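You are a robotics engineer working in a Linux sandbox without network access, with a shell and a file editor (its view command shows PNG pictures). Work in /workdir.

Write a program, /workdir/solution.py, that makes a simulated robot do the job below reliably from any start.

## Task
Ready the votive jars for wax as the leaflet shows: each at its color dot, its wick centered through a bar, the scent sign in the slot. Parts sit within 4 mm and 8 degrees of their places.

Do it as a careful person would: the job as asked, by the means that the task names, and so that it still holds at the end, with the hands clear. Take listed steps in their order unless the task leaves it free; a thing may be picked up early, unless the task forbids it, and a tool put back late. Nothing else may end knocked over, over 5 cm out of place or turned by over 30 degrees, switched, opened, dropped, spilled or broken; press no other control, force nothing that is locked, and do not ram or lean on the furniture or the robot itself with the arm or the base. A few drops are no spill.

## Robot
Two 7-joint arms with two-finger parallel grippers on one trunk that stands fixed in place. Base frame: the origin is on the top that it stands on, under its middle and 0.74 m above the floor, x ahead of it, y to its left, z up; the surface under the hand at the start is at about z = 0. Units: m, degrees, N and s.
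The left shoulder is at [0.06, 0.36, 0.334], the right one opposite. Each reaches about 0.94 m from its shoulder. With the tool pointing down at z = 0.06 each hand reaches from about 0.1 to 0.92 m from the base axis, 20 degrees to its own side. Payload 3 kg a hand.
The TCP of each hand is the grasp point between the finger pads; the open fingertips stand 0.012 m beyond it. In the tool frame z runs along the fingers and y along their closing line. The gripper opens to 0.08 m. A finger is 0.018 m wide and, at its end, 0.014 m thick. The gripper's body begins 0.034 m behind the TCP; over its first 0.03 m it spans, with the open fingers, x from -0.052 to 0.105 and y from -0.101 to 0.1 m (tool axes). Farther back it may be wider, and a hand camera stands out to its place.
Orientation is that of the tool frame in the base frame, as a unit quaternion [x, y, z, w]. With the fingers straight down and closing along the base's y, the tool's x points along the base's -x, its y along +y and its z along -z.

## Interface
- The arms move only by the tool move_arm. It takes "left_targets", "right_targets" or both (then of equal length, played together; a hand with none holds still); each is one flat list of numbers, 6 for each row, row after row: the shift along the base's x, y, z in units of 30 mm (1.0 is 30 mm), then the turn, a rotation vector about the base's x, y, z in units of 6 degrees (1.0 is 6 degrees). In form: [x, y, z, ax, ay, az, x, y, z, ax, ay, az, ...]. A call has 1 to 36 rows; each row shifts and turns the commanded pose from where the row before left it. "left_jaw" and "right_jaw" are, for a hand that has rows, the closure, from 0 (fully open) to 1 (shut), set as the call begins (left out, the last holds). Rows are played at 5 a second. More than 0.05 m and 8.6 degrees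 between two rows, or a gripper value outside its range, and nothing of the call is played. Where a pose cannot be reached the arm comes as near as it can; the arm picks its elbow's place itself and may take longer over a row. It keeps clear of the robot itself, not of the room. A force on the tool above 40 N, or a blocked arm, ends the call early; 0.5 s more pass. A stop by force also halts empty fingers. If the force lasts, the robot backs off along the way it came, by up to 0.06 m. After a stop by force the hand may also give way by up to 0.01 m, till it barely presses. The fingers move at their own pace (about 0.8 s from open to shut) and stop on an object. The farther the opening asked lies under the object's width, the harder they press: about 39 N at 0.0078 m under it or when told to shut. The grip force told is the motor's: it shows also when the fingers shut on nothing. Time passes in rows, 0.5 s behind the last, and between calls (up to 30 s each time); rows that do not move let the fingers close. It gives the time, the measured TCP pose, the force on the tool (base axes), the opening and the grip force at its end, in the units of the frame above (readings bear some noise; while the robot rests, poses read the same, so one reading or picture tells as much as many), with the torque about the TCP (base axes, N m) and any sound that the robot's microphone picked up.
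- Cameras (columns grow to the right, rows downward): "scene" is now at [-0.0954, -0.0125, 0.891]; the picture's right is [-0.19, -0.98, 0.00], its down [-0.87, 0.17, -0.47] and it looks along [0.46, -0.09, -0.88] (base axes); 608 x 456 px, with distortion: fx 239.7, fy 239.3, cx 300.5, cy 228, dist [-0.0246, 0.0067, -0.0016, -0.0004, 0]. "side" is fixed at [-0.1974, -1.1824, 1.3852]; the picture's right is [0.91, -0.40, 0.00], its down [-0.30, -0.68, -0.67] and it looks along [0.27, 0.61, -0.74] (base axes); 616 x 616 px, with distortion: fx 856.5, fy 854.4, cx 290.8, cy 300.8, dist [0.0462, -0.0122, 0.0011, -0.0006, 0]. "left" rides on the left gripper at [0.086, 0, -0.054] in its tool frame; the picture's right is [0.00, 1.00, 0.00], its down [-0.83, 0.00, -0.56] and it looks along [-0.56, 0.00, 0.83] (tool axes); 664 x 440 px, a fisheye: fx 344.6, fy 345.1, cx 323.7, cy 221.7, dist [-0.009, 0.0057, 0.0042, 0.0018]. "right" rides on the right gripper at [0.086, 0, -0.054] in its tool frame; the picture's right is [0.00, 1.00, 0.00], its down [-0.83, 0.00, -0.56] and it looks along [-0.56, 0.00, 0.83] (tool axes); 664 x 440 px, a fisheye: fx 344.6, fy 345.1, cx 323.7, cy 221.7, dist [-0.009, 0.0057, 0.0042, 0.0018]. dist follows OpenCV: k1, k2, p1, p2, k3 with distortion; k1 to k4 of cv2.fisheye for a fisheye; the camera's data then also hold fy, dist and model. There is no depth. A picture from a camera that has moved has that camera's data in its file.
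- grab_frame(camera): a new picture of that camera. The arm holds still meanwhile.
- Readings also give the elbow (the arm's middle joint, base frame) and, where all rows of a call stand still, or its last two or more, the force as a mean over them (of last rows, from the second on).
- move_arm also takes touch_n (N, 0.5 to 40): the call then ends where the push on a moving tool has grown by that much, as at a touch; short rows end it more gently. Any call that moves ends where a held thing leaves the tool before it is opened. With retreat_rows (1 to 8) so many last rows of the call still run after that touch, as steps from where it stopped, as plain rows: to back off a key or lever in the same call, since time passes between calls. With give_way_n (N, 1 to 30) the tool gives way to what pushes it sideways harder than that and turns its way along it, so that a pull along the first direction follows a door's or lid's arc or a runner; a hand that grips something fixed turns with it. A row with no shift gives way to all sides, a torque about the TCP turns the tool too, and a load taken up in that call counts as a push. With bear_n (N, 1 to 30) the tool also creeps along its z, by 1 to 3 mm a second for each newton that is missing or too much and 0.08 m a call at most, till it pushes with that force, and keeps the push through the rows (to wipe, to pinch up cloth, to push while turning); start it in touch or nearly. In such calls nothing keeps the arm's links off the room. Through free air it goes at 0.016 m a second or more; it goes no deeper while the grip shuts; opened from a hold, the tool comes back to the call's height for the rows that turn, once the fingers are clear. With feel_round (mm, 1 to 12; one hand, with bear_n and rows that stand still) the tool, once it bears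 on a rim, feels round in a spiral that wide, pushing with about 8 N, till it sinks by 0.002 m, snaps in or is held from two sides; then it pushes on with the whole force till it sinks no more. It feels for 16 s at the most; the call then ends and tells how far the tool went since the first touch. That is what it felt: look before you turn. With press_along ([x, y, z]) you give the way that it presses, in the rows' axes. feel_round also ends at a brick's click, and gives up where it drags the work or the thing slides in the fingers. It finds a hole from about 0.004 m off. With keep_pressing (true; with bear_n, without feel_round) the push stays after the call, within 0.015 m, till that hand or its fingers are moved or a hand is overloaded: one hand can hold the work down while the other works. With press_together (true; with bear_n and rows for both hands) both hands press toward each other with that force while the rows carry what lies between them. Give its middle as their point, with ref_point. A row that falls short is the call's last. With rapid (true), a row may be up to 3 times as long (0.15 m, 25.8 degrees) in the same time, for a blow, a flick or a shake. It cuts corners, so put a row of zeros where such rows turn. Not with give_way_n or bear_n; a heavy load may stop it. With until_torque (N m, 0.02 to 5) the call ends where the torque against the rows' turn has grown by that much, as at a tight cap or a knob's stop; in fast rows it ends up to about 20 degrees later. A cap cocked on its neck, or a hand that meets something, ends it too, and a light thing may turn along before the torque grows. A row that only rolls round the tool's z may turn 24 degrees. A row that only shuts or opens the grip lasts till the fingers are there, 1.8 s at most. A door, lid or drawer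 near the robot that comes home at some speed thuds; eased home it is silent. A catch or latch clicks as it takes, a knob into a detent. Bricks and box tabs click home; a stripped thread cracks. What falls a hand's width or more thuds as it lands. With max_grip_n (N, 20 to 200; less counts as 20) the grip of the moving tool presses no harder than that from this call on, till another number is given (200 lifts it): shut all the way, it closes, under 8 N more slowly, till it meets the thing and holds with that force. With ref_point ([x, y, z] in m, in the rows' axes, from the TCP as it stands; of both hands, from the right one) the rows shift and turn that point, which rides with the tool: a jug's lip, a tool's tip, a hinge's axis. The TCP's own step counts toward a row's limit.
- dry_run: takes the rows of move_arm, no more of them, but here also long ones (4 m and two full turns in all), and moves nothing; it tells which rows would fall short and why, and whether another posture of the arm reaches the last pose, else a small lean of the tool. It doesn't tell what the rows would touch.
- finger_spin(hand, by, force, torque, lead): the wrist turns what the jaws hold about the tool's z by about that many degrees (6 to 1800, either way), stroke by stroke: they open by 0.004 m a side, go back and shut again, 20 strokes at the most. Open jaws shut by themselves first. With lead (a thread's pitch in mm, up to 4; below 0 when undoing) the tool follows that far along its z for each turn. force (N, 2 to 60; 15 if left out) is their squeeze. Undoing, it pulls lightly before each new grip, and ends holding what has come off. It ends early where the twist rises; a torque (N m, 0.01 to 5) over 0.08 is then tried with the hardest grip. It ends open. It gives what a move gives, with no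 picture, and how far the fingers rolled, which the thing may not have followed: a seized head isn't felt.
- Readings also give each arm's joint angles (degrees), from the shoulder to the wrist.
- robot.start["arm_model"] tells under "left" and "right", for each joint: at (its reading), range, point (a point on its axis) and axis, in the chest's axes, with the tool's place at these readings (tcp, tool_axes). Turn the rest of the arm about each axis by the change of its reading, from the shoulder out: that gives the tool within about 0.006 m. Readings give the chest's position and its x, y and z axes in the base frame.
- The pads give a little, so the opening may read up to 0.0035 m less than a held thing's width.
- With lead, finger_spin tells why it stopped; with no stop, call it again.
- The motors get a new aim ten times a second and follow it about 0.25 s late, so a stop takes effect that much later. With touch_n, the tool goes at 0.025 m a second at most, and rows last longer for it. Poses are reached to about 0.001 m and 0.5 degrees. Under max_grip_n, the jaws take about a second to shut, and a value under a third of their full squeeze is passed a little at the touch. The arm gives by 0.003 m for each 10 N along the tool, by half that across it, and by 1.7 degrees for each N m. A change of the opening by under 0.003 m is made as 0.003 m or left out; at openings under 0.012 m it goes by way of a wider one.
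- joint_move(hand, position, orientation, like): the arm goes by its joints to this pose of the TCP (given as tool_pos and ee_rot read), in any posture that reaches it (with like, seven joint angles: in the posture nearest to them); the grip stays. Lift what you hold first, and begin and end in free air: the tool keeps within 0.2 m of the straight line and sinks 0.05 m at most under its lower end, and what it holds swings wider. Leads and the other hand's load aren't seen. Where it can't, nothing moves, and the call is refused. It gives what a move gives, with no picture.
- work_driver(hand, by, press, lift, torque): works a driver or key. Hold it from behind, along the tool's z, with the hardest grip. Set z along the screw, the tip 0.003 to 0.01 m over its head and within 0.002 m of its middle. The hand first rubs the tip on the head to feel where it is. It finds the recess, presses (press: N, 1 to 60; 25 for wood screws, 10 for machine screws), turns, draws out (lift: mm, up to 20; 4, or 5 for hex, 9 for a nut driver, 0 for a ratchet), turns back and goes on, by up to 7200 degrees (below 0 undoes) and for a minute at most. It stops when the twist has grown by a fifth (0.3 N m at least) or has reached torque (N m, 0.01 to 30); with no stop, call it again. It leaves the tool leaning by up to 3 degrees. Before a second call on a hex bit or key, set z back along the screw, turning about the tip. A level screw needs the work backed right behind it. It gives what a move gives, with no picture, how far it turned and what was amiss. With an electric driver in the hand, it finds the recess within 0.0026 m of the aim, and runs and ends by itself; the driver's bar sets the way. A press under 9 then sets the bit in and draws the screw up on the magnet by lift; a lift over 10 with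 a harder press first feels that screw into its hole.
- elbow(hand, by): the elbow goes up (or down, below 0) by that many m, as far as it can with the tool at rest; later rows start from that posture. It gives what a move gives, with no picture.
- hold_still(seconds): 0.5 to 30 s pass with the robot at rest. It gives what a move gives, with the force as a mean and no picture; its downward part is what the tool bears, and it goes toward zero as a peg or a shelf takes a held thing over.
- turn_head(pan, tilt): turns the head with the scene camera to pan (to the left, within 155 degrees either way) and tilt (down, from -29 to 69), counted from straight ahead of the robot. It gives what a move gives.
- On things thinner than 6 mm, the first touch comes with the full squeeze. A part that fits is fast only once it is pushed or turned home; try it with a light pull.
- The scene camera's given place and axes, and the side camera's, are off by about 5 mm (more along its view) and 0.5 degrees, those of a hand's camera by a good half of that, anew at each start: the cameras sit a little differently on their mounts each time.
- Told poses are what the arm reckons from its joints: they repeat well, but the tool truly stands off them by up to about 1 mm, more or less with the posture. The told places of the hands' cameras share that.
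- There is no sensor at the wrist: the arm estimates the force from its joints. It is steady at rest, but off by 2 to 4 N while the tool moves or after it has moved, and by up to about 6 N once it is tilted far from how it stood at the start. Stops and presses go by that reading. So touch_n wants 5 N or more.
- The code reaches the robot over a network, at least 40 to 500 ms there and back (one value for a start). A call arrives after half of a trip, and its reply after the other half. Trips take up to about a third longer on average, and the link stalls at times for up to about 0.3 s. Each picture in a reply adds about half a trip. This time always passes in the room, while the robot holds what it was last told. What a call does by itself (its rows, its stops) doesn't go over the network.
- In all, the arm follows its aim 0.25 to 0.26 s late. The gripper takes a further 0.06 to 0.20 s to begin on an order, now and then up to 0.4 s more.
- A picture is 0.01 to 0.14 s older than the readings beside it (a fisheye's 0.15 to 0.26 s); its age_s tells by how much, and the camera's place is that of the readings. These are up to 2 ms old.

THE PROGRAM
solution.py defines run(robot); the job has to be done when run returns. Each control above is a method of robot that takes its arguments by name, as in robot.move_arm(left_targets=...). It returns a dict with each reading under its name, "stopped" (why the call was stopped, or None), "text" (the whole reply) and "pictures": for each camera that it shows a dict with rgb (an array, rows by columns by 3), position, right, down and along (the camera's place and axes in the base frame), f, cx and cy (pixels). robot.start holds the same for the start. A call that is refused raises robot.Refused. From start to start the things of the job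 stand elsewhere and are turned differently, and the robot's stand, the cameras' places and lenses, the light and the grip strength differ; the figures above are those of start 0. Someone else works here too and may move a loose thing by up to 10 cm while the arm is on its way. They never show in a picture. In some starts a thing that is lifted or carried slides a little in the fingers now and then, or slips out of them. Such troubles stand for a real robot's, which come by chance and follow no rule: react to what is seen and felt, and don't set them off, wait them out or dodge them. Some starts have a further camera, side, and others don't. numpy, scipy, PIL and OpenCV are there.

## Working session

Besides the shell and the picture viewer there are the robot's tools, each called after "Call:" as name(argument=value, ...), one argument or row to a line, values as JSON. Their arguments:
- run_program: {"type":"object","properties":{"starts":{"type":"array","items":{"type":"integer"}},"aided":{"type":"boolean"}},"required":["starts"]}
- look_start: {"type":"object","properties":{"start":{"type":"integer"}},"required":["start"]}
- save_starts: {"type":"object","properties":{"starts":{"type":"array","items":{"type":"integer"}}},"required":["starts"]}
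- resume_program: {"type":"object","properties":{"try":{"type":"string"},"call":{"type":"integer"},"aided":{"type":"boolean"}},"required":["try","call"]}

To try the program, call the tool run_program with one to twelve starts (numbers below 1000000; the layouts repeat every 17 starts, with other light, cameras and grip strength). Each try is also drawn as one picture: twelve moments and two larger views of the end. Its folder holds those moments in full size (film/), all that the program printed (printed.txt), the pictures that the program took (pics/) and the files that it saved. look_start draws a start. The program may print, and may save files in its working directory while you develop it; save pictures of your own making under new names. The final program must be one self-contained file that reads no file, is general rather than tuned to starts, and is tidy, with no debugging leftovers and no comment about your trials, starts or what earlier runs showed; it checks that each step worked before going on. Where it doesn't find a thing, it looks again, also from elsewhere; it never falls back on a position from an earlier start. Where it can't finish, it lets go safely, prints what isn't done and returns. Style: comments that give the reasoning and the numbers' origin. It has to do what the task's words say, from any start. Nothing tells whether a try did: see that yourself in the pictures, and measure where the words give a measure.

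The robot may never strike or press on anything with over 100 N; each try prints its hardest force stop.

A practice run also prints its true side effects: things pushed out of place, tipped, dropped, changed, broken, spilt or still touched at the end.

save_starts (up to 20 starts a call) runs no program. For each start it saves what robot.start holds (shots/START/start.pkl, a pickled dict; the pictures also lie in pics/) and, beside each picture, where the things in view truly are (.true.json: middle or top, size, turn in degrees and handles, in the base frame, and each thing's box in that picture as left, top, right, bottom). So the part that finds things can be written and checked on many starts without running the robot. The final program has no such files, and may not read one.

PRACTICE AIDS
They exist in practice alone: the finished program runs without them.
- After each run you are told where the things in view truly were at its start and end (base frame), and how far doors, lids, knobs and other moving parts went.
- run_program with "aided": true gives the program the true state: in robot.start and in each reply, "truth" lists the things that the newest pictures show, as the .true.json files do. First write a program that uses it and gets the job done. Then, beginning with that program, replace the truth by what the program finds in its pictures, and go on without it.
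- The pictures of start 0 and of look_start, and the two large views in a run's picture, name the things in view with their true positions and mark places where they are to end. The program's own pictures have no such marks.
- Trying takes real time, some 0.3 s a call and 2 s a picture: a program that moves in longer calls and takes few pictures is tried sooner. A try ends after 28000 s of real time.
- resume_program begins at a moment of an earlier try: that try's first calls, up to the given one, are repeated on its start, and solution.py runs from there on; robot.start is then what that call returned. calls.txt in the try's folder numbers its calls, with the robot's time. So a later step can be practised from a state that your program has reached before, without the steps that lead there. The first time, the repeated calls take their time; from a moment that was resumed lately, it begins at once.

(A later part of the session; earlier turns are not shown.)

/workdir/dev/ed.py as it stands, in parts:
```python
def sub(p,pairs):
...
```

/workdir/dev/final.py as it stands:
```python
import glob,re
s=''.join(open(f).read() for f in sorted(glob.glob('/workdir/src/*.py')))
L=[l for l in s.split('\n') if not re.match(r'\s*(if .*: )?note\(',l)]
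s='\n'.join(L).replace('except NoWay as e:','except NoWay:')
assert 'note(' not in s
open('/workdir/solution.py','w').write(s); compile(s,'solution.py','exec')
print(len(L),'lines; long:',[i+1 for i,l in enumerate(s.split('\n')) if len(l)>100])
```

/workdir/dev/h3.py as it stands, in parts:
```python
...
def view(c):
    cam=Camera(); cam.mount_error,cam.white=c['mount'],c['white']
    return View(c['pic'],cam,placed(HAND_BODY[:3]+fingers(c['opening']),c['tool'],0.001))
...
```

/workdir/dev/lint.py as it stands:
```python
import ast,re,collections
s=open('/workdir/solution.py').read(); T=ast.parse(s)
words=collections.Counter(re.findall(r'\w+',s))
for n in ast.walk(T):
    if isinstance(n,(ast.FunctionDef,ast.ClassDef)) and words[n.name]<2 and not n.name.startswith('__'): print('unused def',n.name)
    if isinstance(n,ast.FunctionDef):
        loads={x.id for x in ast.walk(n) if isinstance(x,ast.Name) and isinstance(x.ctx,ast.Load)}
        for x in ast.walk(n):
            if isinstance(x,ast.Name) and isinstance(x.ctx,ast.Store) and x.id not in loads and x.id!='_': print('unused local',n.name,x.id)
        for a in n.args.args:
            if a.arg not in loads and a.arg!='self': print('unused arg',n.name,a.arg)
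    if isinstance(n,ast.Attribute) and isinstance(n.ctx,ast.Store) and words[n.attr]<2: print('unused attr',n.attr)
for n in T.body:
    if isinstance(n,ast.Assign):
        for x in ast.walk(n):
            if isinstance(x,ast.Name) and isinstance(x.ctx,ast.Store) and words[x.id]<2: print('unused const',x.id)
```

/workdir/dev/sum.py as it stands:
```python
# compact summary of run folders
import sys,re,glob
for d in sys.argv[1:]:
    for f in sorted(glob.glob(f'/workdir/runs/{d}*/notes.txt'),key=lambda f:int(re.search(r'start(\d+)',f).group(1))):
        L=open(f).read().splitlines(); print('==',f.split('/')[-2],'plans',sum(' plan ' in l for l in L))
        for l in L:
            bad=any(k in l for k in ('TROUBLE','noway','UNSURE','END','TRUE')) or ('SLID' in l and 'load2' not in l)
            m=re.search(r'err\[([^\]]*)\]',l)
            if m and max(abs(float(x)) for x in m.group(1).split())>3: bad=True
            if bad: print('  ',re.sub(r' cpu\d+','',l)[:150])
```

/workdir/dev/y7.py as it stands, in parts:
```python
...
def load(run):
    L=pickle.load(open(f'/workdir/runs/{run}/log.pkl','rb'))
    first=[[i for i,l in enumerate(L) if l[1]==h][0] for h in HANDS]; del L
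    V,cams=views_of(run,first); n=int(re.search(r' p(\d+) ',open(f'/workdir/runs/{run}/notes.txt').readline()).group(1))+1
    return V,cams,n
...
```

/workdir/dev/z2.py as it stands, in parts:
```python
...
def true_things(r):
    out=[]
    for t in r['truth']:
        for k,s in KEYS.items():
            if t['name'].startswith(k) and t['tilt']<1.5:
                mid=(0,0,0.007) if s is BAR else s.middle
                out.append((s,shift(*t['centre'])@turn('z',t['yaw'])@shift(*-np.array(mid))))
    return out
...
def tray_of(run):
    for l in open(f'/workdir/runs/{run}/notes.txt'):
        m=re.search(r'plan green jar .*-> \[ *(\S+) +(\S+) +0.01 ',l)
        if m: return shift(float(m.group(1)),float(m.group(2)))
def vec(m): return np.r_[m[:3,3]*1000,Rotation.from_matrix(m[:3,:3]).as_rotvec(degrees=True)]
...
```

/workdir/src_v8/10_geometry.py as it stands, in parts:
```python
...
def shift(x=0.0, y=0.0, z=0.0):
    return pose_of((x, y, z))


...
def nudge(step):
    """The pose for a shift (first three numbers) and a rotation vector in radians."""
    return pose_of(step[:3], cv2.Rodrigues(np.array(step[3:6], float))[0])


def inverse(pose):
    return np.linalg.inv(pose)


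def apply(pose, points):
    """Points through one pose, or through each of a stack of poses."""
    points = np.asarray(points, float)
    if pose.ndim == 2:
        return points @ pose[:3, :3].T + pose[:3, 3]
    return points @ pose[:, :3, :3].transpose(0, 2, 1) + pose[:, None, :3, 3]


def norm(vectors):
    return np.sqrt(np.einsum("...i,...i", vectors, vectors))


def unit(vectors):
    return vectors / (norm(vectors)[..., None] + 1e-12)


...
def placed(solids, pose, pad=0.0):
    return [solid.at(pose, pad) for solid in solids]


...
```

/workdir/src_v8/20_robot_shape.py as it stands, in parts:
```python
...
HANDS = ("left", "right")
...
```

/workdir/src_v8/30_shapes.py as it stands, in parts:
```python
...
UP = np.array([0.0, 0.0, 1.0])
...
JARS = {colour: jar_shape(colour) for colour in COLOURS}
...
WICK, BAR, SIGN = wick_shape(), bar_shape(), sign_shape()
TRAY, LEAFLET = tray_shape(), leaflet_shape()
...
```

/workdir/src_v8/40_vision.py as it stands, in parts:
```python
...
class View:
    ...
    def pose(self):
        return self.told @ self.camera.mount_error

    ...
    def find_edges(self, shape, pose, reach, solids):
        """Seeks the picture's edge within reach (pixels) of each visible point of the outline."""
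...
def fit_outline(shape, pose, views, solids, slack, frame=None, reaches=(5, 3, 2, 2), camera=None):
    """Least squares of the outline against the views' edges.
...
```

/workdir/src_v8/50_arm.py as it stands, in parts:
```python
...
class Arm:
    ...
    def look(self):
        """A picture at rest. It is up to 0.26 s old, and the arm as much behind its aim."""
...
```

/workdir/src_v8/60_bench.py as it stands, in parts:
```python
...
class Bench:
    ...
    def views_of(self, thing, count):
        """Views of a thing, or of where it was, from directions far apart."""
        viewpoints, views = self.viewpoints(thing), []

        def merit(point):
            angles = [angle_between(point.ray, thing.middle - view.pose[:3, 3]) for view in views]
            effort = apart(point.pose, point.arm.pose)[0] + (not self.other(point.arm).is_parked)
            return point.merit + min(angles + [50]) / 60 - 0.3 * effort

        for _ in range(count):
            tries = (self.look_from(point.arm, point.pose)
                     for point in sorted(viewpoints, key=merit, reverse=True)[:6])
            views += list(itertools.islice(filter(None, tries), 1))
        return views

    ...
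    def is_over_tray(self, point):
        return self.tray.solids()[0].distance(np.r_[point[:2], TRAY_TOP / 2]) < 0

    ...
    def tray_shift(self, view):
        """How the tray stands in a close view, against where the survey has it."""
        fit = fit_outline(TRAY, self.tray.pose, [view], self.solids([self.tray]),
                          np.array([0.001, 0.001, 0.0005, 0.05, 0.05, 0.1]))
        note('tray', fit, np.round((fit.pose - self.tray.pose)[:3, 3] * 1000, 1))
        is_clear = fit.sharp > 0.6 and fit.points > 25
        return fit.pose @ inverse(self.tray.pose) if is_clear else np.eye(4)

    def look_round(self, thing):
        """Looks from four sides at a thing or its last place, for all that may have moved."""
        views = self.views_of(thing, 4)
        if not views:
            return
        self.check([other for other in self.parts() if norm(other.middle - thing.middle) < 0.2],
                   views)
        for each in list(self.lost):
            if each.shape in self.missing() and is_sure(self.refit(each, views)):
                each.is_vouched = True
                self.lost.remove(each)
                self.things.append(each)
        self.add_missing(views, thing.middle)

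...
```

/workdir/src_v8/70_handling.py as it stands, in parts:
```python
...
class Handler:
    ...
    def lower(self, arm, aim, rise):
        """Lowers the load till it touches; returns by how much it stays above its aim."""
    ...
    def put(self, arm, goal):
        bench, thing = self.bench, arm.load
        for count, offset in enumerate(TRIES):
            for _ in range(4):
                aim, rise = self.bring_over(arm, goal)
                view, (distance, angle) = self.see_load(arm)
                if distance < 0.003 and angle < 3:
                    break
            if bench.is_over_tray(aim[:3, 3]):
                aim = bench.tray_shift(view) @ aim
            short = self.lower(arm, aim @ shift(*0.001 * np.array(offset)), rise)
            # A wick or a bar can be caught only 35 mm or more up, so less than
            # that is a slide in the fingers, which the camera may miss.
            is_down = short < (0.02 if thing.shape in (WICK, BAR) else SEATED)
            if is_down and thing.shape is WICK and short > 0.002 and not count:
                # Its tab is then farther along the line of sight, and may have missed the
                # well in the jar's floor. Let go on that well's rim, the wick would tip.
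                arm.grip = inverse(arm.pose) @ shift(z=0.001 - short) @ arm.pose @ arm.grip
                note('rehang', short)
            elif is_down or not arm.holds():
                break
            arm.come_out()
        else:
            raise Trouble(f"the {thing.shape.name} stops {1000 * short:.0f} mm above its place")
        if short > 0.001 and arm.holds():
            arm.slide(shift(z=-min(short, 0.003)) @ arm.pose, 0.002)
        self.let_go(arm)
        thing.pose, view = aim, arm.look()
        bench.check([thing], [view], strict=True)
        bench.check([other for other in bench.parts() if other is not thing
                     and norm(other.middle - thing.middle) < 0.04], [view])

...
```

Call:
run_program(
  starts=[68,85,69,70,71,72],
  aided=true,
)

```text
start 68: the program ran to its end; ended at 759 s after 516 calls; force stops 0; side effects: none; picture: runs/034_start68/film.png
truly, at the start (base frame, m): amber votive jar middle [0.437, 0.102, 0.031], turned -127.0 degrees; tabbed wick middle [0.215, -0.281, 0.045], turned -99.0 degrees; wick bar middle [0.391, -0.345, 0.007], turned -16.0 degrees; green votive jar middle [0.487, 0.253, 0.031], turned -95.0 degrees; tabbed wick middle [0.319, -0.404, 0.045], turned -128.0 degrees; wick bar middle [0.471, -0.432, 0.007], turned -48.0 degrees; blue votive jar middle [0.238, 0.131, 0.031], turned -57.0 degrees; tabbed wick middle [0.195, -0.4, 0.006], turned -110.0 degrees; wick bar middle [0.438, -0.507, 0.007], turned 6.0 degrees; scent sign middle [0.548, -0.323, 0.038], turned -95.0 degrees; leaflet middle [0.64, 0.004, 0.133], turned -87.0 degrees; sign block middle [0.548, -0.323, 0.013], turned -95.0 degrees; scent oil tin middle [0.699, -0.62, 0.055], turned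 0.0 degrees
truly, at the end (base frame, m): amber votive jar middle [0.349, -0.02, 0.041], turned -143.0 degrees; tabbed wick middle [0.349, -0.121, 0.063], turned -108.0 degrees; wick bar middle [0.349, -0.021, 0.075], turned 0.0 degrees; green votive jar middle [0.349, -0.12, 0.041], turned -95.0 degrees; tabbed wick middle [0.35, -0.22, 0.063], turned -173.0 degrees; wick bar middle [0.35, -0.22, 0.075], turned 0.0 degrees; blue votive jar middle [0.349, -0.22, 0.041], turned -90.0 degrees; tabbed wick middle [0.35, -0.02, 0.063], turned 158.0 degrees; wick bar middle [0.349, -0.12, 0.075], turned 0.0 degrees; scent sign middle [0.407, -0.119, 0.04], turned -90.0 degrees

start 85: the program ran to its end; ended at 612 s after 400 calls; force stops 0; side effects: none; picture: runs/034_start85/film.png
truly, at the start (base frame, m): amber votive jar middle [0.437, 0.102, 0.031], turned -127.0 degrees; tabbed wick middle [0.215, -0.281, 0.045], turned -99.0 degrees; wick bar middle [0.391, -0.345, 0.007], turned -16.0 degrees; green votive jar middle [0.487, 0.253, 0.031], turned -95.0 degrees; tabbed wick middle [0.319, -0.404, 0.045], turned -128.0 degrees; wick bar middle [0.471, -0.432, 0.007], turned -48.0 degrees; blue votive jar middle [0.238, 0.131, 0.031], turned -57.0 degrees; tabbed wick middle [0.195, -0.4, 0.006], turned -110.0 degrees; wick bar middle [0.438, -0.507, 0.007], turned 6.0 degrees; scent sign middle [0.548, -0.323, 0.038], turned -95.0 degrees; leaflet middle [0.64, 0.004, 0.133], turned -87.0 degrees; sign block middle [0.548, -0.323, 0.013], turned -95.0 degrees; scent oil tin middle [0.699, -0.62, 0.055], turned 0.0 degrees
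truly, at the end (base frame, m): amber votive jar middle [0.349, -0.02, 0.041], turned -143.0 degrees; tabbed wick middle [0.351, -0.22, 0.063], turned -105.0 degrees; wick bar middle [0.35, -0.021, 0.075], turned 0.0 degrees; green votive jar middle [0.348, -0.121, 0.041], turned -95.0 degrees; tabbed wick middle [0.349, -0.12, 0.063], turned -178.0 degrees; wick bar middle [0.35, -0.22, 0.075], turned 0.0 degrees; blue votive jar middle [0.35, -0.22, 0.041], turned -28.0 degrees; tabbed wick middle [0.35, -0.02, 0.063], turned 147.0 degrees; wick bar middle [0.349, -0.12, 0.075], turned 0.0 degrees; scent sign middle [0.408, -0.119, 0.04], turned -90.0 degrees

start 69: the program ran to its end; ended at 638 s after 411 calls; force stops 0; side effects: none; picture: runs/034_start69/film.png
truly, at the start (base frame, m): amber votive jar middle [0.169, -0.034, 0.031], turned 176.0 degrees; tabbed wick middle [0.183, -0.389, 0.045], turned -88.0 degrees; wick bar middle [0.484, -0.375, 0.007], turned 22.0 degrees; green votive jar middle [0.515, 0.101, 0.031], turned 23.0 degrees; tabbed wick middle [0.381, -0.517, 0.045], turned -88.0 degrees; wick bar middle [0.324, -0.464, 0.007], turned 14.0 degrees; blue votive jar middle [0.106, 0.154, 0.031], turned 42.0 degrees; tabbed wick middle [0.221, -0.458, 0.045], turned -86.0 degrees; wick bar middle [0.565, -0.509, 0.007], turned -80.0 degrees; scent sign middle [0.462, -0.492, 0.038], turned -82.0 degrees; leaflet middle [0.645, -0.22, 0.133], turned -91.0 degrees; sign block middle [0.462, -0.492, 0.013], turned -82.0 degrees; soy wax box middle [0.689, 0.28, 0.07], turned -84.0 degrees; scent oil tin middle [0.699, -0.72, 0.055], turned 0.0 degrees
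truly, at the end (base frame, m): amber votive jar middle [0.35, -0.12, 0.041], turned 176.0 degrees; tabbed wick middle [0.349, -0.321, 0.063], turned -87.0 degrees; wick bar middle [0.35, -0.22, 0.075], turned -1.0 degrees; green votive jar middle [0.349, -0.22, 0.041], turned 23.0 degrees; tabbed wick middle [0.349, -0.22, 0.063], turned -83.0 degrees; wick bar middle [0.349, -0.121, 0.075], turned 0.0 degrees; blue votive jar middle [0.349, -0.32, 0.041], turned 27.0 degrees; tabbed wick middle [0.35, -0.121, 0.063], turned -60.0 degrees; wick bar middle [0.35, -0.32, 0.075], turned 0.0 degrees; scent sign middle [0.407, -0.221, 0.04], turned -90.0 degrees

start 70: the program ran to its end; ended at 471 s after 330 calls; force stops 0; side effects: none; picture: runs/034_start70/film.png
truly, at the start (base frame, m): amber votive jar middle [0.186, -0.054, 0.031], turned 157.0 degrees; tabbed wick middle [0.301, -0.397, 0.045], turned -78.0 degrees; wick bar middle [0.387, -0.343, 0.007], turned 148.0 degrees; green votive jar middle [0.314, 0.146, 0.031], turned -28.0 degrees; tabbed wick middle [0.262, -0.275, 0.045], turned -93.0 degrees; wick bar middle [0.384, -0.405, 0.007], turned -8.0 degrees; blue votive jar middle [0.223, 0.276, 0.031], turned 103.0 degrees; tabbed wick middle [0.337, -0.509, 0.045], turned -98.0 degrees; wick bar middle [0.407, -0.526, 0.007], turned 62.0 degrees; scent sign middle [0.509, -0.395, 0.038], turned -96.0 degrees; leaflet middle [0.644, -0.032, 0.133], turned -91.0 degrees; sign block middle [0.509, -0.395, 0.013], turned -96.0 degrees; scent oil tin middle [0.699, -0.62, 0.055], turned 0.0 degrees
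truly, at the end (base frame, m): amber votive jar middle [0.349, -0.02, 0.041], turned 156.0 degrees; tabbed wick middle [0.35, -0.019, 0.063], turned -79.0 degrees; wick bar middle [0.35, -0.12, 0.075], turned 180.0 degrees; green votive jar middle [0.349, -0.12, 0.041], turned -28.0 degrees; tabbed wick middle [0.349, -0.12, 0.063], turned -82.0 degrees; wick bar middle [0.349, -0.019, 0.075], turned 0.0 degrees; blue votive jar middle [0.349, -0.22, 0.041], turned 103.0 degrees; tabbed wick middle [0.349, -0.22, 0.063], turned -82.0 degrees; wick bar middle [0.349, -0.22, 0.075], turned 0.0 degrees; scent sign middle [0.407, -0.119, 0.04], turned -90.0 degrees

start 71: the program ran to its end; ended at 514 s after 333 calls; force stops 0; side effects: none; picture: runs/034_start71/film.png
truly, at the start (base frame, m): amber votive jar middle [0.2, 0.231, 0.031], turned 97.0 degrees; tabbed wick middle [0.266, -0.172, 0.045], turned -83.0 degrees; wick bar middle [0.348, -0.226, 0.007], turned 19.0 degrees; green votive jar middle [0.535, 0.245, 0.031], turned 94.0 degrees; tabbed wick middle [0.21, -0.3, 0.045], turned -118.0 degrees; wick bar middle [0.354, -0.309, 0.007], turned 13.0 degrees; blue votive jar middle [0.438, 0.325, 0.031], turned 43.0 degrees; tabbed wick middle [0.263, -0.235, 0.045], turned -86.0 degrees; wick bar middle [0.467, -0.413, 0.007], turned -9.0 degrees; scent sign middle [0.458, -0.292, 0.038], turned -70.0 degrees; sign block middle [0.458, -0.292, 0.013], turned -70.0 degrees; leaflet middle [0.625, -0.106, 0.133], turned -96.0 degrees; scent oil tin middle [0.699, -0.52, 0.055], turned 0.0 degrees; soy wax box middle [0.689, 0.48, 0.07], turned -84.0 degrees
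truly, at the end (base frame, m): amber votive jar middle [0.349, 0.081, 0.041], turned 112.0 degrees; tabbed wick middle [0.35, 0.081, 0.063], turned -90.0 degrees; wick bar middle [0.35, 0.079, 0.075], turned -180.0 degrees; green votive jar middle [0.349, -0.02, 0.041], turned 90.0 degrees; tabbed wick middle [0.349, -0.021, 0.063], turned -157.0 degrees; wick bar middle [0.35, -0.121, 0.075], turned 0.0 degrees; blue votive jar middle [0.349, -0.12, 0.041], turned 28.0 degrees; tabbed wick middle [0.35, -0.12, 0.063], turned -98.0 degrees; wick bar middle [0.349, -0.02, 0.075], turned 0.0 degrees; scent sign middle [0.407, -0.019, 0.04], turned -90.0 degrees

start 72: the program ran to its end; ended at 492 s after 330 calls; force stops 0; side effects: none; picture: runs/034_start72/film.png
truly, at the start (base frame, m): amber votive jar middle [0.233, 0.163, 0.031], turned -153.0 degrees; tabbed wick middle [0.229, -0.251, 0.045], turned -54.0 degrees; wick bar middle [0.354, -0.253, 0.007], turned -5.0 degrees; green votive jar middle [0.441, 0.281, 0.031], turned -145.0 degrees; tabbed wick middle [0.171, -0.226, 0.045], turned -71.0 degrees; wick bar middle [0.332, -0.348, 0.007], turned 12.0 degrees; blue votive jar middle [0.257, 0.293, 0.031], turned -28.0 degrees; tabbed wick middle [0.331, -0.397, 0.045], turned -124.0 degrees; wick bar middle [0.547, -0.39, 0.007], turned 177.0 degrees; scent sign middle [0.463, -0.292, 0.038], turned -88.0 degrees; leaflet middle [0.595, 0.003, 0.133], turned -98.0 degrees; scent oil tin middle [0.699, -0.52, 0.055], turned 0.0 degrees; sign block middle [0.463, -0.292, 0.013], turned -88.0 degrees
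truly, at the end (base frame, m): amber votive jar middle [0.35, 0.08, 0.041], turned -93.0 degrees; tabbed wick middle [0.349, 0.08, 0.063], turned -49.0 degrees; wick bar middle [0.349, -0.121, 0.075], turned 0.0 degrees; green votive jar middle [0.349, -0.02, 0.041], turned -146.0 degrees; tabbed wick middle [0.349, -0.12, 0.063], turned -78.0 degrees; wick bar middle [0.349, 0.08, 0.075], turned 0.0 degrees; blue votive jar middle [0.349, -0.121, 0.041], turned -13.0 degrees; tabbed wick middle [0.349, -0.02, 0.063], turned -143.0 degrees; wick bar middle [0.35, -0.019, 0.075], turned 180.0 degrees; scent sign middle [0.407, -0.019, 0.04], turned -90.0 degrees
```

```bash
cd /workdir/dev; python3 sum.py 034 | cut -c1-150 | head -60; python3 final.py; python3 lint.py; grep -n "first\b" ../solution.py | head -20
```

```text
== 034_start68 plans 17
   [198 p41 303s] refit blue jar err[37.9 37. -0. ] t0/0 s0.06c-0.11n108 GONE
   [215 p45 321s] refit blue jar err[37.9 37. -0. ] t0/0 s0.09c-0.07n460 GONE
   [334 p69 511s] load bar err[0.6 0.2 2.6] y0.1 t1/0 s0.96c0.94n48 SLID [ 0.7 0.3 -2.3 -0. 0.7 -0. ] 0.0171
   [338 p70 517s] TRUE slide wick bar [ 0.2 -1.7 0.7] tilt 1 at [ 0.349 -0.121 0.119]
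   [357 p74 542s] load bar err[1. 0.9 2.8] y-0.1 t1/0 s0.90c0.97n52 SLID [ 0.4 0.3 -2. 0.1 0.7 -0.3] 0.0173
   [381 p79 572s] load bar err[1.5 1. 1.7] y-0.2 t0/0 s1.00c0.98n48 SLID [ 1.2 0.4 -1.9 -0.2 0.1 0.3] 0.0175
   [448 p93 660s] load bar err[0.3 0.5 3.1] y-0.3 t0/0 s1.00c0.96n48 [ 0.2 0. -0.2 0. 0.2 -0. ] 0.0171
   [491 p102 717s] load bar err[0.5 0.8 2.5] y0.1 t0/0 s0.94c0.99n52 SLID [ 0.7 0.3 -2.2 -0.1 0.5 0.4] 0.0173
   [514 p107 754s] END []
== 034_start69 plans 13
   [409 p86 631s] END []
== 034_start70 plans 10
   [254 p53 376s] TRUE slide wick bar [-0.2 -0.3 -1.9] tilt 4 at [ 0.349 -0.021 0.119]
   [306 p64 441s] TRUE slide scent sign [ 0.2 1.8 -3.2] tilt 5 at [ 0.417 -0.118 0.059]
   [328 p68 467s] END []
== 034_start71 plans 10
   [229 p48 353s] TRUE slide wick bar [ 0.4 -0.3 -2.1] tilt 4 at [0.349 0.08 0.118]
   [233 p49 356s] load bar err[-1.3 0.5 3.1] y0.1 t0/1 s0.96c0.99n48 [ 0.6 -0. -0.4 -0. 0.6 0.1] 0.0171
   [331 p68 508s] END []
== 034_start72 plans 10
   [200 p42 298s] refit wick err[-0.3 -1.1 -0. ] t0/0 s0.71c0.09n56 UNSURE
   [328 p68 485s] END []
== 034_start85 plans 13
   [128 p26 218s] refit wick err[-3.7 -0.3 -0.1] t95/96 s0.92c0.21n36 
   [133 p27 224s] load wick err[-3.6 -0.7 -0.4] t95/96 s1.00c1.00n18 [-0.1 0.4 -0.2 -0. 0.1 -0. ] 0.0018
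   [138 p28 235s] load wick err[-0.6 -0. -3.5] t0/0 s1.00c0.94n18 [ 0. -0.1 -0.1 0. 0. 0. ] 0.0018
   [398 p82 608s] END []
2427 lines; long: []
unused def run
41:    """The pose for a shift (first three numbers) and a rotation vector in radians."""
99:        # Convex bodies first meet with an edge or a corner, so edge points stand
595:# Seeing. A thing is first sought by its colour, then its outline is fitted to edges.
1008:    """Tries each way of lying among the poses, the usual one first, and each end for end."""
1116:        first = poses[0]
1117:        if touches(first, 0.008):
1118:            fits.append(fitted(climb(shape, first[None], patches, slack, crowd=60)))
1119:        poses = [pose for pose in poses if np.any(np.greater(shape.error(pose, first), (0.01, 20)))]
1326:        for first in range(0, len(rows), MOST_ROWS):
1327:            part = np.ravel(rows[first:first + MOST_ROWS]).tolist()
1526:        """Both hands go straight up, then to their parking places, the outer one first."""
1850:    Leaning, it has the corner under the fingers go in first, well inside the slot, while the
1851:    other stays 1.5 mm or more over the rim. The first is pushed to the slot's end, and from
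1869:        """The ways to move one of these things of a kind to one of the goals, best first.
1956:        """Carries out the first of the plans for which the arm has a way; tells if it had one."""
2227:        """What has fallen over is better stood up first, to be taken anew with a surer grip."""
2298:        # What lies lowest in a stack is the most work to move, so it is the first to be spared.
2340:        """The moves that may come next, best first."""
2351:        # The topmost of what is in the way goes first.
```

```bash
cd /workdir/runs; sed 's/ cpu[0-9]*//' 034_start68/notes.txt | cut -c1-140 | awk -F'[[ ]' '$2>=325 && $2<=470' | grep -v " down " | grep -v "refit.*jar" | head -70
```

```text
[327 p67 503s] refit bar err[ 0.9 0.7 -0. ] y0.1 t0/0 s1.00c1.00n58 
[327 p67 503s] refit bar err[ 1. 1.7 -0. ] y-0.3 t0/0 s1.00c0.97n62 
[327 p67 503s] refit bar err[ 0.8 2.9 -0. ] y0.4 t0/0 s0.93c0.80n55 
[330 p68 507s] refit bar err[ 0.9 0.4 -0. ] y0.1 t0/0 s0.90c0.99n58 
[331 p68 509s] held [ 0.2 0. 0.6 -0. 0.1 -0. ] 0.0171
[334 p69 511s] held? s0.78c0.99n46 1.69 s0.96c0.94n48 2.25
[334 p69 511s] load bar err[0.6 0.2 2.6] y0.1 t1/0 s0.96c0.94n48 SLID [ 0.7 0.3 -2.3 -0. 0.7 -0. ] 0.0171
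[338 p70 517s] TRUE slide wick bar [ 0.2 -1.7 0.7] tilt 1 at [ 0.349 -0.121 0.119]
[338 p70 517s] load bar err[0.4 1.4 2.1] y0.1 t0/1 s0.96c0.94n48 [-0.1 -0. 0.1 0. 0. 0. ] 0.0171
[338 p70 517s] tray s0.99c0.99n144 [-0.1 0.8 1.7]
[345 p71 529s] refit bar err[0.3 0.6 1.7] y0.1 t0/0 s0.96c1.00n54 
[345 p71 529s] plan bar 0.99 right [ 0.4976 -0.459 0.0183 -48.2428 14.8502 -0.1464] -> [ 0.3496 -0.2201 0.068 ]
[350 p72 534s] refit bar err[ 1. 0.9 -0. ] y-0.2 t0/0 s1.00c1.00n58 
[353 p73 538s] refit bar err[ 0.9 1.2 -0. ] y-0.2 t0/0 s0.91c1.00n58 
[354 p73 540s] held [ 0.5 0. -0.1 -0. 0.1 0. ] 0.0173
[357 p74 542s] held? s0.83c0.97n52 1.73 s0.90c0.97n52 2.16
[357 p74 542s] load bar err[1. 0.9 2.8] y-0.1 t1/0 s0.90c0.97n52 SLID [ 0.4 0.3 -2. 0.1 0.7 -0.3] 0.0173
[361 p75 547s] held? s0.92c0.98n52 2.19 s0.98c0.98n52 2.35
[361 p75 547s] load bar err[0.4 0.5 2.7] y0.3 t0/0 s0.98c0.98n52 [ 0.2 0. -0.3 -0. -0.3 -0. ] 0.0173
[361 p75 547s] tray s1.00c0.98n143 [-0. 1. 1.9]
[368 p76 559s] refit bar err[-0.2 0.4 1.9] y0.1 t0/0 s1.00c1.00n52 
[368 p76 559s] plan bar 1.14 right [ 0.4215 -0.3503 0.0172 -15.707 29.9579 0.1637] -> [ 0.3495 -0.0201 0.068 ]
[373 p77 563s] refit bar err[ 1.4 0.9 -0. ] y0.1 t0/0 s1.00c1.00n58 
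[377 p78 567s] refit bar err[ 1.6 0.9 -0. ] y0.1 t0/0 s1.00c1.00n58 
[378 p78 570s] held [-0.1 -0. 0.6 -0. -0.4 -0. ] 0.0175
[381 p79 572s] held? s0.85c0.98n48 1.92 s1.00c0.98n48 2.33
[381 p79 572s] load bar err[1.5 1. 1.7] y-0.2 t0/0 s1.00c0.98n48 SLID [ 1.2 0.4 -1.9 -0.2 0.1 0.3] 0.0175
[385 p80 578s] load bar err[0.8 0.8 3. ] y0.1 t0/0 s0.96c0.98n48 [ 0.1 -0. -0.2 0. 0.2 0. ] 0.0175
[385 p80 578s] tray s1.00c1.00n134 [0.4 0.5 1.6]
[392 p81 589s] refit bar err[0.1 1.4 1.6] y0.3 t0/0 s0.94c0.96n52 
[392 p81 589s] plan sign 2.2 right [ 0.5507 -0.2904 0.0718 85.1239 15.1332 -0.3308] -> [ 0.4078 -0.1201 0.01 ]
[397 p82 595s] refit sign err[-0.6 0.8 -0. ] y0.2 t0/0 s0.98c1.00n52 
[400 p83 598s] refit sign err[-0.9 0.9 -0. ] y0.1 t0/0 s0.94c0.93n52 
[401 p83 601s] held [ 1.1 0. -0.5 0. -0. -0. ] 0.0042
[405 p84 604s] held? s0.84c0.98n38 1.92 s0.88c0.93n40 2.09
[405 p84 604s] load sign err[0.2 2.2 0.7] y0.1 t2/0 s0.88c0.93n40 [ 0.5 0.3 -1.5 0. -1.8 0. ] 0.0042
[410 p85 610s] load sign err[-0.3 2.2 0.6] y-0.0 t0/2 s1.00c0.85n38 [-0.2 -0.4 0.1 -0. 0.1 0.1] 0.0042
[410 p85 610s] tray s1.00c0.92n81 [-0.6 1.2 1.3]
[410 p85 610s] lean 10 1.0 0.005655039512257311
[414 p85 616s] shortfall 1.2
[420 p86 624s] refit sign err[-0. 0.6 1.3] y-0.3 t0/0 s1.00c0.87n52 
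[432 p89 635s] refit sign err[0.2 0.2 1.3] y-0.1 t0/0 s0.99c0.96n136 
[432 p89 635s] refit bar err[-0.6 0.8 1.7] y0.2 t0/0 s0.89c0.92n183 
[432 p89 635s] refit bar err[-0.8 -0.3 1.9] y0.2 t0/0 s0.94c0.83n140 
[432 p89 635s] refit bar err[-1.1 2. 1.6] y0.1 t0/0 s0.98c0.94n166 
[432 p89 635s] refit wick err[-0.4 -0.1 0.1] t0/0 s0.90c0.58n60 
[432 p89 635s] refit wick err[-1.3 -1.2 1.5] t0/0 s0.81c0.46n37 
[432 p89 635s] refit wick err[-0.9 0.5 -0. ] t0/1 s0.89c0.63n46 
[432 p89 635s] plan bar 1.61 right [ 0.3766 -0.2202 0.0881 0.171 15.0117 0.0003] -> [ 0.46 -0.4886 0. ]
[437 p90 646s] refit bar err[-0. 0.3 1.9] y0.1 t0/0 s0.98c0.98n54 
[440 p91 649s] refit bar err[0.2 0.4 1.9] y0.1 t0/0 s0.96c0.96n54 
[441 p91 652s] held [ 0.6 0. 0.5 -0. -0.2 0. ] 0.0171
[444 p92 655s] load bar err[0.2 0.3 2.1] y-0.0 t0/0 s0.91c0.95n47 [ 0. 0.3 -0.5 -0.1 0.1 0.3] 0.0171
[448 p93 660s] load bar err[0.3 0.5 3.1] y-0.3 t0/0 s1.00c0.96n48 [ 0.2 0. -0.2 0. 0.2 -0. ] 0.0171
[456 p94 669s] refit bar err[ 0.5 0.1 -0. ] y0.0 t0/0 s1.00c1.00n58 
[456 p94 669s] plan wick 0.2 right [ 0.3467 -0.2222 0.1005 29.9729 14.988 0.0145] -> [ 0.3496 -0.2201 0.018 ]
[461 p95 676s] refit wick err[-0.8 0.2 1.5] t0/0 s1.00c0.90n30 
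[461 p95 676s] refit bar err[ 0.2 -1.2 -0. ] y-0.1 t0/0 s0.77c0.70n26 
[464 p96 680s] refit wick err[-0.6 0.1 1.5] t0/0 s0.86c0.74n37 
[465 p96 683s] held [-0. 0. -0.8 -0. 0. -0. ] 0.0027
[468 p97 687s] load wick err[-0.1 0.6 2. ] t0/0 s0.93c0.29n43 [-0.1 0.1 -0.2 0. -0.4 0. ] 0.0029
```

```bash
cd /workdir/dev; cat > y12.py <<'EOF'
# mount and focal scale fitted to true things + tray, against the survey's calibration
from y7 import *
def fit_all(views,cam,tray,with_f,things=True):
    total=np.zeros(8); spread=np.r_[0.5,[0.006]*3,np.radians([0.7]*3),0.01 if with_f else 1e-7]
    total[1:7]=np.r_[cam.mount_error[:3,3],Rotation.from_matrix(cam.mount_error[:3,:3]).as_rotvec()]
    f0=[np.array([v.picture['f'],v.picture['fy']]) for v in views]
    for reach in (5,3,2,2):
        found=[]
        for v,f in zip(views,f0):
            v.focal=f*(1+total[7]); T=true_things(v.r)+[(TRAY,tray)]
            for s,p in T:
                if s in(WICK,) or s in JARS.values() or norm(p[:3,3]-v.pose[:3,3])>0.6: continue
                found.append((v,p,v.find_edges(s,p,reach,[x for s2,p2 in T if p2 is not p for x in placed(s2.solids,p2)])))
        M,b=np.diag(spread**-2.),-total/spread**2; ms=[]
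        for v,p,e in found:
            local=apply(inverse(v.pose)@p,e.points); n=e.normals*(v.focal[0]/norm(local))[:,None]
            m=(n*local).sum(1)+total[0]
            u=unit(local); th=np.arccos(u[:,2]); rad=unit(u*(1,1,0))*np.cos(th)[:,None]-np.outer(np.sin(th),UP)
            S=np.c_[np.ones(len(local)),-n,-np.cross(local,n),(e.normals*rad).sum(1)*th*v.focal[0]]
            w=1/(1+(m/(0.3*reach))**2)*np.minimum(1,(norm(local)/0.2)**2); ms+=list(m)
            M+=S.T@(S*w[:,None]); b-=S.T@(m*w)
        total+=np.linalg.solve(M,b); cam.mount_error=nudge(total[1:7])
    for v,f in zip(views,f0): v.focal=f
    return total,np.sqrt(np.diag(np.linalg.inv(M))),np.median(np.abs(ms))
if __name__=='__main__':
  np.set_printoptions(precision=2)
  for run in sys.argv[1:]:
    V,cams,n=load(run); t=tray_of(run); t=shift(0.3494 if t[0,3]>0.325 else 0.2994,round(t[1,3]*20+0.4)/20-0.02)
    for h in HANDS:
        own=[v for v in V[:n] if v.hand==h]; cams[h].mount_error=np.eye(4)
        fit=fit_outline(TRAY,tray_of(run),own,[],np.array([.01,.01,1e-5,.05,.05,3]),reaches=(10,7,4,3,2,2),camera=cams[h]); a=vec(cams[h].mount_error)
        allv=[v for v in V if v.hand==h][:36]; out=[]
        for wf in (0,1):
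            T,sd,m=fit_all(allv,cams[h],t,wf); out+=['|',vec(cams[h].mount_error)-a,f'b{T[0]:.2f} f{T[7]*100:.2f}±{sd[7]*100:.2f} m{m:.2f}']
        print(run[4:],h[0],len(allv),f'z{a[2]:.1f}',*out,flush=True)
    del V
EOF
timeout 570 python3 y12.py 034_start68 034_start85 034_start69 034_start70 034_start71 034_start72 032_start60 032_start64
```

```text
start68 l 36 z1.6 | [-0.15 -0.12  0.38 -0.02 -0.01  0.04] b0.09 f-0.00±0.00 m0.27 | [-0.17 -0.12  0.47 -0.02 -0.01  0.04] b0.09 f-0.03±0.04 m0.27
start68 r 36 z3.6 | [-0.37 -0.51  0.2  -0.04 -0.04  0.05] b0.15 f-0.00±0.00 m0.41 | [-0.35 -0.54  0.56 -0.05 -0.04  0.05] b0.15 f-0.11±0.03 m0.41
start85 l 36 z1.7 | [ 0.62 -0.41  0.17 -0.03 -0.01 -0.14] b0.18 f0.00±0.00 m0.34 | [ 0.66 -0.45 -0.03 -0.04 -0.02 -0.15] b0.17 f0.07±0.04 m0.34
start85 r 36 z0.4 | [-0.52 -0.04  0.21 -0.    0.04  0.01] b0.22 f-0.00±0.00 m0.33 | [-0.55 -0.05  0.39 -0.    0.05  0.01] b0.22 f-0.06±0.03 m0.33
start69 l 18 z3.8 | [ 0.12 -0.21  0.42 -0.04 -0.02  0.06] b0.07 f0.00±0.00 m0.22 | [ 0.16 -0.24  0.01 -0.05 -0.03  0.06] b0.07 f0.13±0.05 m0.21
start69 r 36 z0.6 | [-0.07  0.47  0.48  0.04  0.02  0.01] b0.06 f0.00±0.00 m0.27 | [-0.07  0.49  0.43  0.04  0.02  0.01] b0.06 f0.02±0.03 m0.27
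start70 l 27 z-6.3 | [ 0.25 -0.31  0.65 -0.04 -0.04 -0.03] b0.04 f0.00±0.00 m0.25 | [ 0.24 -0.31  0.42 -0.04 -0.04 -0.03] b0.04 f0.07±0.04 m0.25
start70 r 36 z-6.4 | [-0.25 -0.22  0.28 -0.03  0.07  0.  ] b0.10 f0.00±0.00 m0.26 | [-0.25 -0.22 -0.08 -0.03  0.07 -0.  ] b0.10 f0.12±0.03 m0.26
start71 l 36 z-1.4 | [-0.06 -0.42  0.52 -0.06  0.01  0.01] b0.02 f-0.00±0.00 m0.28 | [-0.08 -0.4   0.69 -0.06  0.02  0.01] b0.02 f-0.06±0.03 m0.28
start71 r 18 z-7.1 | [-1.03  0.16  0.43 -0.    0.14  0.  ] b0.12 f0.00±0.00 m0.28 | [-1.06  0.17  0.37 -0.    0.15  0.  ] b0.12 f0.02±0.03 m0.28
start72 l 36 z-6.6 | [-0.24  0.23  0.17  0.05  0.05 -0.03] b0.20 f-0.00±0.00 m0.31 | [-0.25  0.23  0.25  0.05  0.05 -0.03] b0.20 f-0.03±0.03 m0.31
start72 r 23 z2.8 | [-0.26  0.05  0.27 -0.01  0.02 -0.02] b0.03 f-0.00±0.00 m0.31 | [-0.25  0.01  0.71 -0.01  0.01 -0.02] b0.03 f-0.16±0.03 m0.30
start60 l 36 z-2.7 | [ 0.97  0.76  0.14  0.11 -0.08 -0.11] b0.08 f-0.00±0.00 m0.41 | [ 0.93  0.84  0.8   0.13 -0.07 -0.11] b0.08 f-0.22±0.04 m0.40
start60 r 22 z9.0 | [-0.47 -0.81  0.16 -0.14  0.1  -0.12] b-0.01 f0.00±0.00 m0.42 | [-0.61 -0.89 -0.5  -0.15  0.13 -0.12] b-0.01 f0.20±0.03 m0.42
start64 l 36 z3.0 | [ 0.64  0.57  0.61  0.05 -0.06 -0.04] b0.06 f0.00±0.00 m0.37 | [ 0.7   0.54  0.38  0.04 -0.07 -0.03] b0.07 f0.08±0.04 m0.37
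start64 r 13 z2.9 | [-0.67 -0.24  0.54 -0.06  0.12 -0.02] b0.07 f0.00±0.00 m0.34 | [-0.7  -0.27  0.13 -0.06  0.13 -0.02] b0.06 f0.14±0.03 m0.33
```

```bash
cd /workdir/dev; python3 - <<'EOF'
from ed import sub
sub('60_bench.py',[
('''            views += list(itertools.islice(filter(None, tries), 1))
''','''            views += map(self.trued, itertools.islice(filter(None, tries), 1))
'''),
('''    def look_round(self, thing):''','''    def trued(self, view):
        """The view, placed by the tray in it, so that the arm's own error drops out."""
        back = inverse(self.tray_shift(view))
        view.told, view.screens = back @ view.told, placed(view.screens, back)
        return view

    def look_round(self, thing):'''),
])
sub('70_handling.py',[
('''            if bench.is_over_tray(aim[:3, 3]):
                aim = bench.tray_shift(view) @ aim
            short = self.lower(arm, aim @ shift(*0.001 * np.array(offset)), rise)
''','''            as_seen = bench.tray_shift(view) @ aim if bench.is_over_tray(aim[:3, 3]) else aim
            short = self.lower(arm, as_seen @ shift(*0.001 * np.array(offset)), rise)
'''),
('''        thing.pose, view = aim, arm.look()
''','''        thing.pose, view = aim, bench.trued(arm.look())
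'''),
])
EOF
grep -n "tray" ../src/60_bench.py | grep -n note; bash build.sh
```

```text
33:315:        note('tray', fit, np.round((fit.pose - self.tray.pose)[:3, 3] * 1000, 1))
```

Call:
run_program(
  starts=[68,73,74,75,76,77],
  aided=true,
)

```text
start 68: the program ran to its end; ended at 582 s after 405 calls; force stops 0; side effects: none; picture: runs/035_start68/film.png
truly, at the start (base frame, m): amber votive jar middle [0.437, 0.102, 0.031], turned -127.0 degrees; tabbed wick middle [0.215, -0.281, 0.045], turned -99.0 degrees; wick bar middle [0.391, -0.345, 0.007], turned -16.0 degrees; green votive jar middle [0.487, 0.253, 0.031], turned -95.0 degrees; tabbed wick middle [0.319, -0.404, 0.045], turned -128.0 degrees; wick bar middle [0.471, -0.432, 0.007], turned -48.0 degrees; blue votive jar middle [0.238, 0.131, 0.031], turned -57.0 degrees; tabbed wick middle [0.195, -0.4, 0.006], turned -110.0 degrees; wick bar middle [0.438, -0.507, 0.007], turned 6.0 degrees; scent sign middle [0.548, -0.323, 0.038], turned -95.0 degrees; leaflet middle [0.64, 0.004, 0.133], turned -87.0 degrees; sign block middle [0.548, -0.323, 0.013], turned -95.0 degrees; scent oil tin middle [0.699, -0.62, 0.055], turned 0.0 degrees
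truly, at the end (base frame, m): amber votive jar middle [0.349, -0.021, 0.041], turned -142.0 degrees; tabbed wick middle [0.35, -0.22, 0.063], turned -102.0 degrees; wick bar middle [0.35, -0.021, 0.075], turned 0.0 degrees; green votive jar middle [0.349, -0.12, 0.041], turned -95.0 degrees; tabbed wick middle [0.349, -0.119, 0.063], turned -179.0 degrees; wick bar middle [0.349, -0.22, 0.075], turned 0.0 degrees; blue votive jar middle [0.35, -0.22, 0.041], turned -27.0 degrees; tabbed wick middle [0.35, -0.02, 0.063], turned 39.0 degrees; wick bar middle [0.35, -0.12, 0.075], turned 0.0 degrees; scent sign middle [0.407, -0.119, 0.04], turned -90.0 degrees

start 73: the program ran to its end; ended at 508 s after 360 calls; force stops 0; side effects: none; picture: runs/035_start73/film.png
truly, at the start (base frame, m): amber votive jar middle [0.295, 0.233, 0.031], turned 83.0 degrees; tabbed wick middle [0.186, -0.185, 0.045], turned -123.0 degrees; wick bar middle [0.373, -0.229, 0.007], turned -19.0 degrees; green votive jar middle [0.428, 0.224, 0.031], turned 39.0 degrees; tabbed wick middle [0.248, -0.253, 0.045], turned -62.0 degrees; wick bar middle [0.336, -0.282, 0.007], turned -1.0 degrees; blue votive jar middle [0.105, 0.237, 0.031], turned -134.0 degrees; tabbed wick middle [0.123, -0.241, 0.045], turned -63.0 degrees; wick bar middle [0.345, -0.382, 0.007], turned -170.0 degrees; scent sign middle [0.45, -0.324, 0.038], turned -81.0 degrees; scent oil tin middle [0.699, -0.52, 0.055], turned 0.0 degrees; leaflet middle [0.591, -0.086, 0.133], turned -91.0 degrees; sign block middle [0.45, -0.324, 0.013], turned -81.0 degrees; soy wax box middle [0.689, 0.48, 0.07], turned -84.0 degrees
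truly, at the end (base frame, m): amber votive jar middle [0.349, 0.079, 0.041], turned 123.0 degrees; tabbed wick middle [0.349, 0.08, 0.063], turned -127.0 degrees; wick bar middle [0.35, -0.02, 0.075], turned 0.0 degrees; green votive jar middle [0.349, -0.02, 0.041], turned 39.0 degrees; tabbed wick middle [0.349, -0.121, 0.063], turned -68.0 degrees; wick bar middle [0.35, -0.121, 0.075], turned 0.0 degrees; blue votive jar middle [0.348, -0.121, 0.041], turned 137.0 degrees; tabbed wick middle [0.35, -0.019, 0.063], turned -95.0 degrees; wick bar middle [0.35, 0.08, 0.075], turned -180.0 degrees; scent sign middle [0.407, -0.021, 0.04], turned -90.0 degrees
Trying again, since the bar can't be brought to its place as it is held.

start 74: the program ran to its end; ended at 650 s after 365 calls; force stops 0; side effects: none; picture: runs/035_start74/film.png
truly, at the start (base frame, m): amber votive jar middle [0.363, 0.299, 0.031], turned 146.0 degrees; tabbed wick middle [0.256, -0.092, 0.045], turned -107.0 degrees; wick bar middle [0.335, -0.117, 0.007], turned -1.0 degrees; green votive jar middle [0.533, 0.392, 0.031], turned 81.0 degrees; tabbed wick middle [0.179, -0.175, 0.045], turned -54.0 degrees; wick bar middle [0.356, -0.174, 0.007], turned 146.0 degrees; blue votive jar middle [0.363, 0.402, 0.031], turned 100.0 degrees; tabbed wick middle [0.311, -0.278, 0.045], turned -62.0 degrees; wick bar middle [0.419, -0.268, 0.007], turned 79.0 degrees; scent sign middle [0.462, -0.134, 0.038], turned -83.0 degrees; sign block middle [0.462, -0.134, 0.013], turned -83.0 degrees; leaflet middle [0.612, 0.113, 0.133], turned -87.0 degrees; soy wax box middle [0.689, 0.58, 0.07], turned -84.0 degrees; scent oil tin middle [0.699, -0.42, 0.055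], turned 0.0 degrees
truly, at the end (base frame, m): amber votive jar middle [0.349, 0.181, 0.041], turned 162.0 degrees; tabbed wick middle [0.349, 0.179, 0.063], turned -98.0 degrees; wick bar middle [0.349, 0.18, 0.075], turned -180.0 degrees; green votive jar middle [0.349, 0.08, 0.041], turned 5.0 degrees; tabbed wick middle [0.348, 0.081, 0.063], turned -53.0 degrees; wick bar middle [0.349, -0.021, 0.075], turned 180.0 degrees; blue votive jar middle [0.349, -0.02, 0.041], turned 70.0 degrees; tabbed wick middle [0.35, -0.02, 0.063], turned -63.0 degrees; wick bar middle [0.349, 0.079, 0.075], turned 180.0 degrees; scent sign middle [0.408, 0.081, 0.04], turned -90.0 degrees
Trying again, since the left hand ended 88 mm and 15 degrees off its goal (stopped in row 4 (left hand): the held thing left the tool; the commanded pose is now the measured one).

start 75: the program ran to its end; ended at 559 s after 331 calls; force stops 0; side effects: none; picture: runs/035_start75/film.png
truly, at the start (base frame, m): amber votive jar middle [0.407, 0.286, 0.031], turned -69.0 degrees; tabbed wick middle [0.255, -0.138, 0.045], turned -104.0 degrees; wick bar middle [0.56, -0.079, 0.007], turned 162.0 degrees; green votive jar middle [0.391, 0.379, 0.031], turned -75.0 degrees; tabbed wick middle [0.309, -0.256, 0.045], turned -107.0 degrees; wick bar middle [0.326, -0.19, 0.007], turned 35.0 degrees; blue votive jar middle [0.237, 0.267, 0.031], turned -86.0 degrees; tabbed wick middle [0.142, -0.186, 0.045], turned -86.0 degrees; wick bar middle [0.401, -0.297, 0.007], turned -25.0 degrees; scent sign middle [0.496, -0.206, 0.038], turned -63.0 degrees; leaflet middle [0.624, 0.21, 0.133], turned -79.0 degrees; sign block middle [0.496, -0.206, 0.013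], turned -63.0 degrees; scent oil tin middle [0.699, -0.42, 0.055], turned 0.0 degrees; soy wax box middle [0.689, 0.58, 0.07], turned -84.0 degrees
truly, at the end (base frame, m): amber votive jar middle [0.349, 0.18, 0.041], turned -69.0 degrees; tabbed wick middle [0.349, 0.18, 0.063], turned -112.0 degrees; wick bar middle [0.349, 0.079, 0.075], turned 0.0 degrees; green votive jar middle [0.349, 0.081, 0.041], turned -90.0 degrees; tabbed wick middle [0.349, 0.08, 0.063], turned -98.0 degrees; wick bar middle [0.35, 0.18, 0.075], turned 180.0 degrees; blue votive jar middle [0.349, -0.02, 0.041], turned -56.0 degrees; tabbed wick middle [0.348, -0.02, 0.063], turned -94.0 degrees; wick bar middle [0.349, -0.021, 0.075], turned 180.0 degrees; scent sign middle [0.407, 0.081, 0.04], turned -90.0 degrees

start 76: the program ran to its end; ended at 489 s after 346 calls; force stops 0; side effects: none; picture: runs/035_start76/film.png
truly, at the start (base frame, m): amber votive jar middle [0.185, 0.2, 0.031], turned -112.0 degrees; tabbed wick middle [0.167, -0.031, 0.045], turned -88.0 degrees; wick bar middle [0.373, -0.142, 0.007], turned 34.0 degrees; green votive jar middle [0.424, 0.366, 0.031], turned 88.0 degrees; tabbed wick middle [0.278, -0.191, 0.045], turned -117.0 degrees; wick bar middle [0.351, -0.211, 0.007], turned -11.0 degrees; blue votive jar middle [0.275, 0.398, 0.031], turned -30.0 degrees; tabbed wick middle [0.189, -0.278, 0.045], turned -67.0 degrees; wick bar middle [0.42, -0.393, 0.007], turned -157.0 degrees; scent sign middle [0.454, -0.223, 0.038], turned -101.0 degrees; sign block middle [0.454, -0.223, 0.013], turned -101.0 degrees; leaflet middle [0.621, 0.009, 0.133], turned -93.0 degrees; scent oil tin middle [0.699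, -0.42, 0.055], turned 0.0 degrees; soy wax box middle [0.689, 0.58, 0.07], turned -84.0 degrees
truly, at the end (base frame, m): amber votive jar middle [0.349, 0.18, 0.041], turned -112.0 degrees; tabbed wick middle [0.349, 0.179, 0.063], turned -83.0 degrees; wick bar middle [0.35, 0.179, 0.075], turned -180.0 degrees; green votive jar middle [0.349, 0.08, 0.041], turned 88.0 degrees; tabbed wick middle [0.349, 0.08, 0.063], turned -99.0 degrees; wick bar middle [0.35, -0.02, 0.075], turned 0.0 degrees; blue votive jar middle [0.35, -0.02, 0.041], turned -16.0 degrees; tabbed wick middle [0.35, -0.019, 0.063], turned -55.0 degrees; wick bar middle [0.349, 0.08, 0.075], turned -179.0 degrees; scent sign middle [0.408, 0.08, 0.04], turned -90.0 degrees

start 77: the program ran to its end; ended at 517 s after 348 calls; force stops 0; side effects: none; picture: runs/035_start77/film.png
truly, at the start (base frame, m): amber votive jar middle [0.203, 0.074, 0.031], turned 65.0 degrees; tabbed wick middle [0.302, -0.242, 0.045], turned -119.0 degrees; wick bar middle [0.249, -0.139, 0.007], turned -110.0 degrees; green votive jar middle [0.347, 0.21, 0.031], turned 129.0 degrees; tabbed wick middle [0.37, -0.226, 0.045], turned -59.0 degrees; wick bar middle [0.322, -0.342, 0.007], turned -36.0 degrees; blue votive jar middle [0.058, 0.194, 0.031], turned 140.0 degrees; tabbed wick middle [0.231, -0.273, 0.045], turned -110.0 degrees; wick bar middle [0.435, -0.427, 0.007], turned 14.0 degrees; scent sign middle [0.53, -0.246, 0.038], turned -65.0 degrees; leaflet middle [0.62, 0.035, 0.133], turned -88.0 degrees; sign block middle [0.53, -0.246, 0.013], turned -65.0 degrees; scent oil tin middle [0.699, -0.52, 0.055], turned 0.0 degrees
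truly, at the end (base frame, m): amber votive jar middle [0.349, 0.079, 0.041], turned 65.0 degrees; tabbed wick middle [0.35, 0.08, 0.063], turned -119.0 degrees; wick bar middle [0.349, 0.08, 0.075], turned 0.0 degrees; green votive jar middle [0.349, -0.019, 0.041], turned 129.0 degrees; tabbed wick middle [0.349, -0.119, 0.063], turned -58.0 degrees; wick bar middle [0.349, -0.12, 0.075], turned 0.0 degrees; blue votive jar middle [0.349, -0.121, 0.041], turned 111.0 degrees; tabbed wick middle [0.349, -0.02, 0.063], turned -113.0 degrees; wick bar middle [0.35, -0.019, 0.075], turned 0.0 degrees; scent sign middle [0.408, -0.021, 0.04], turned -90.0 degrees
```

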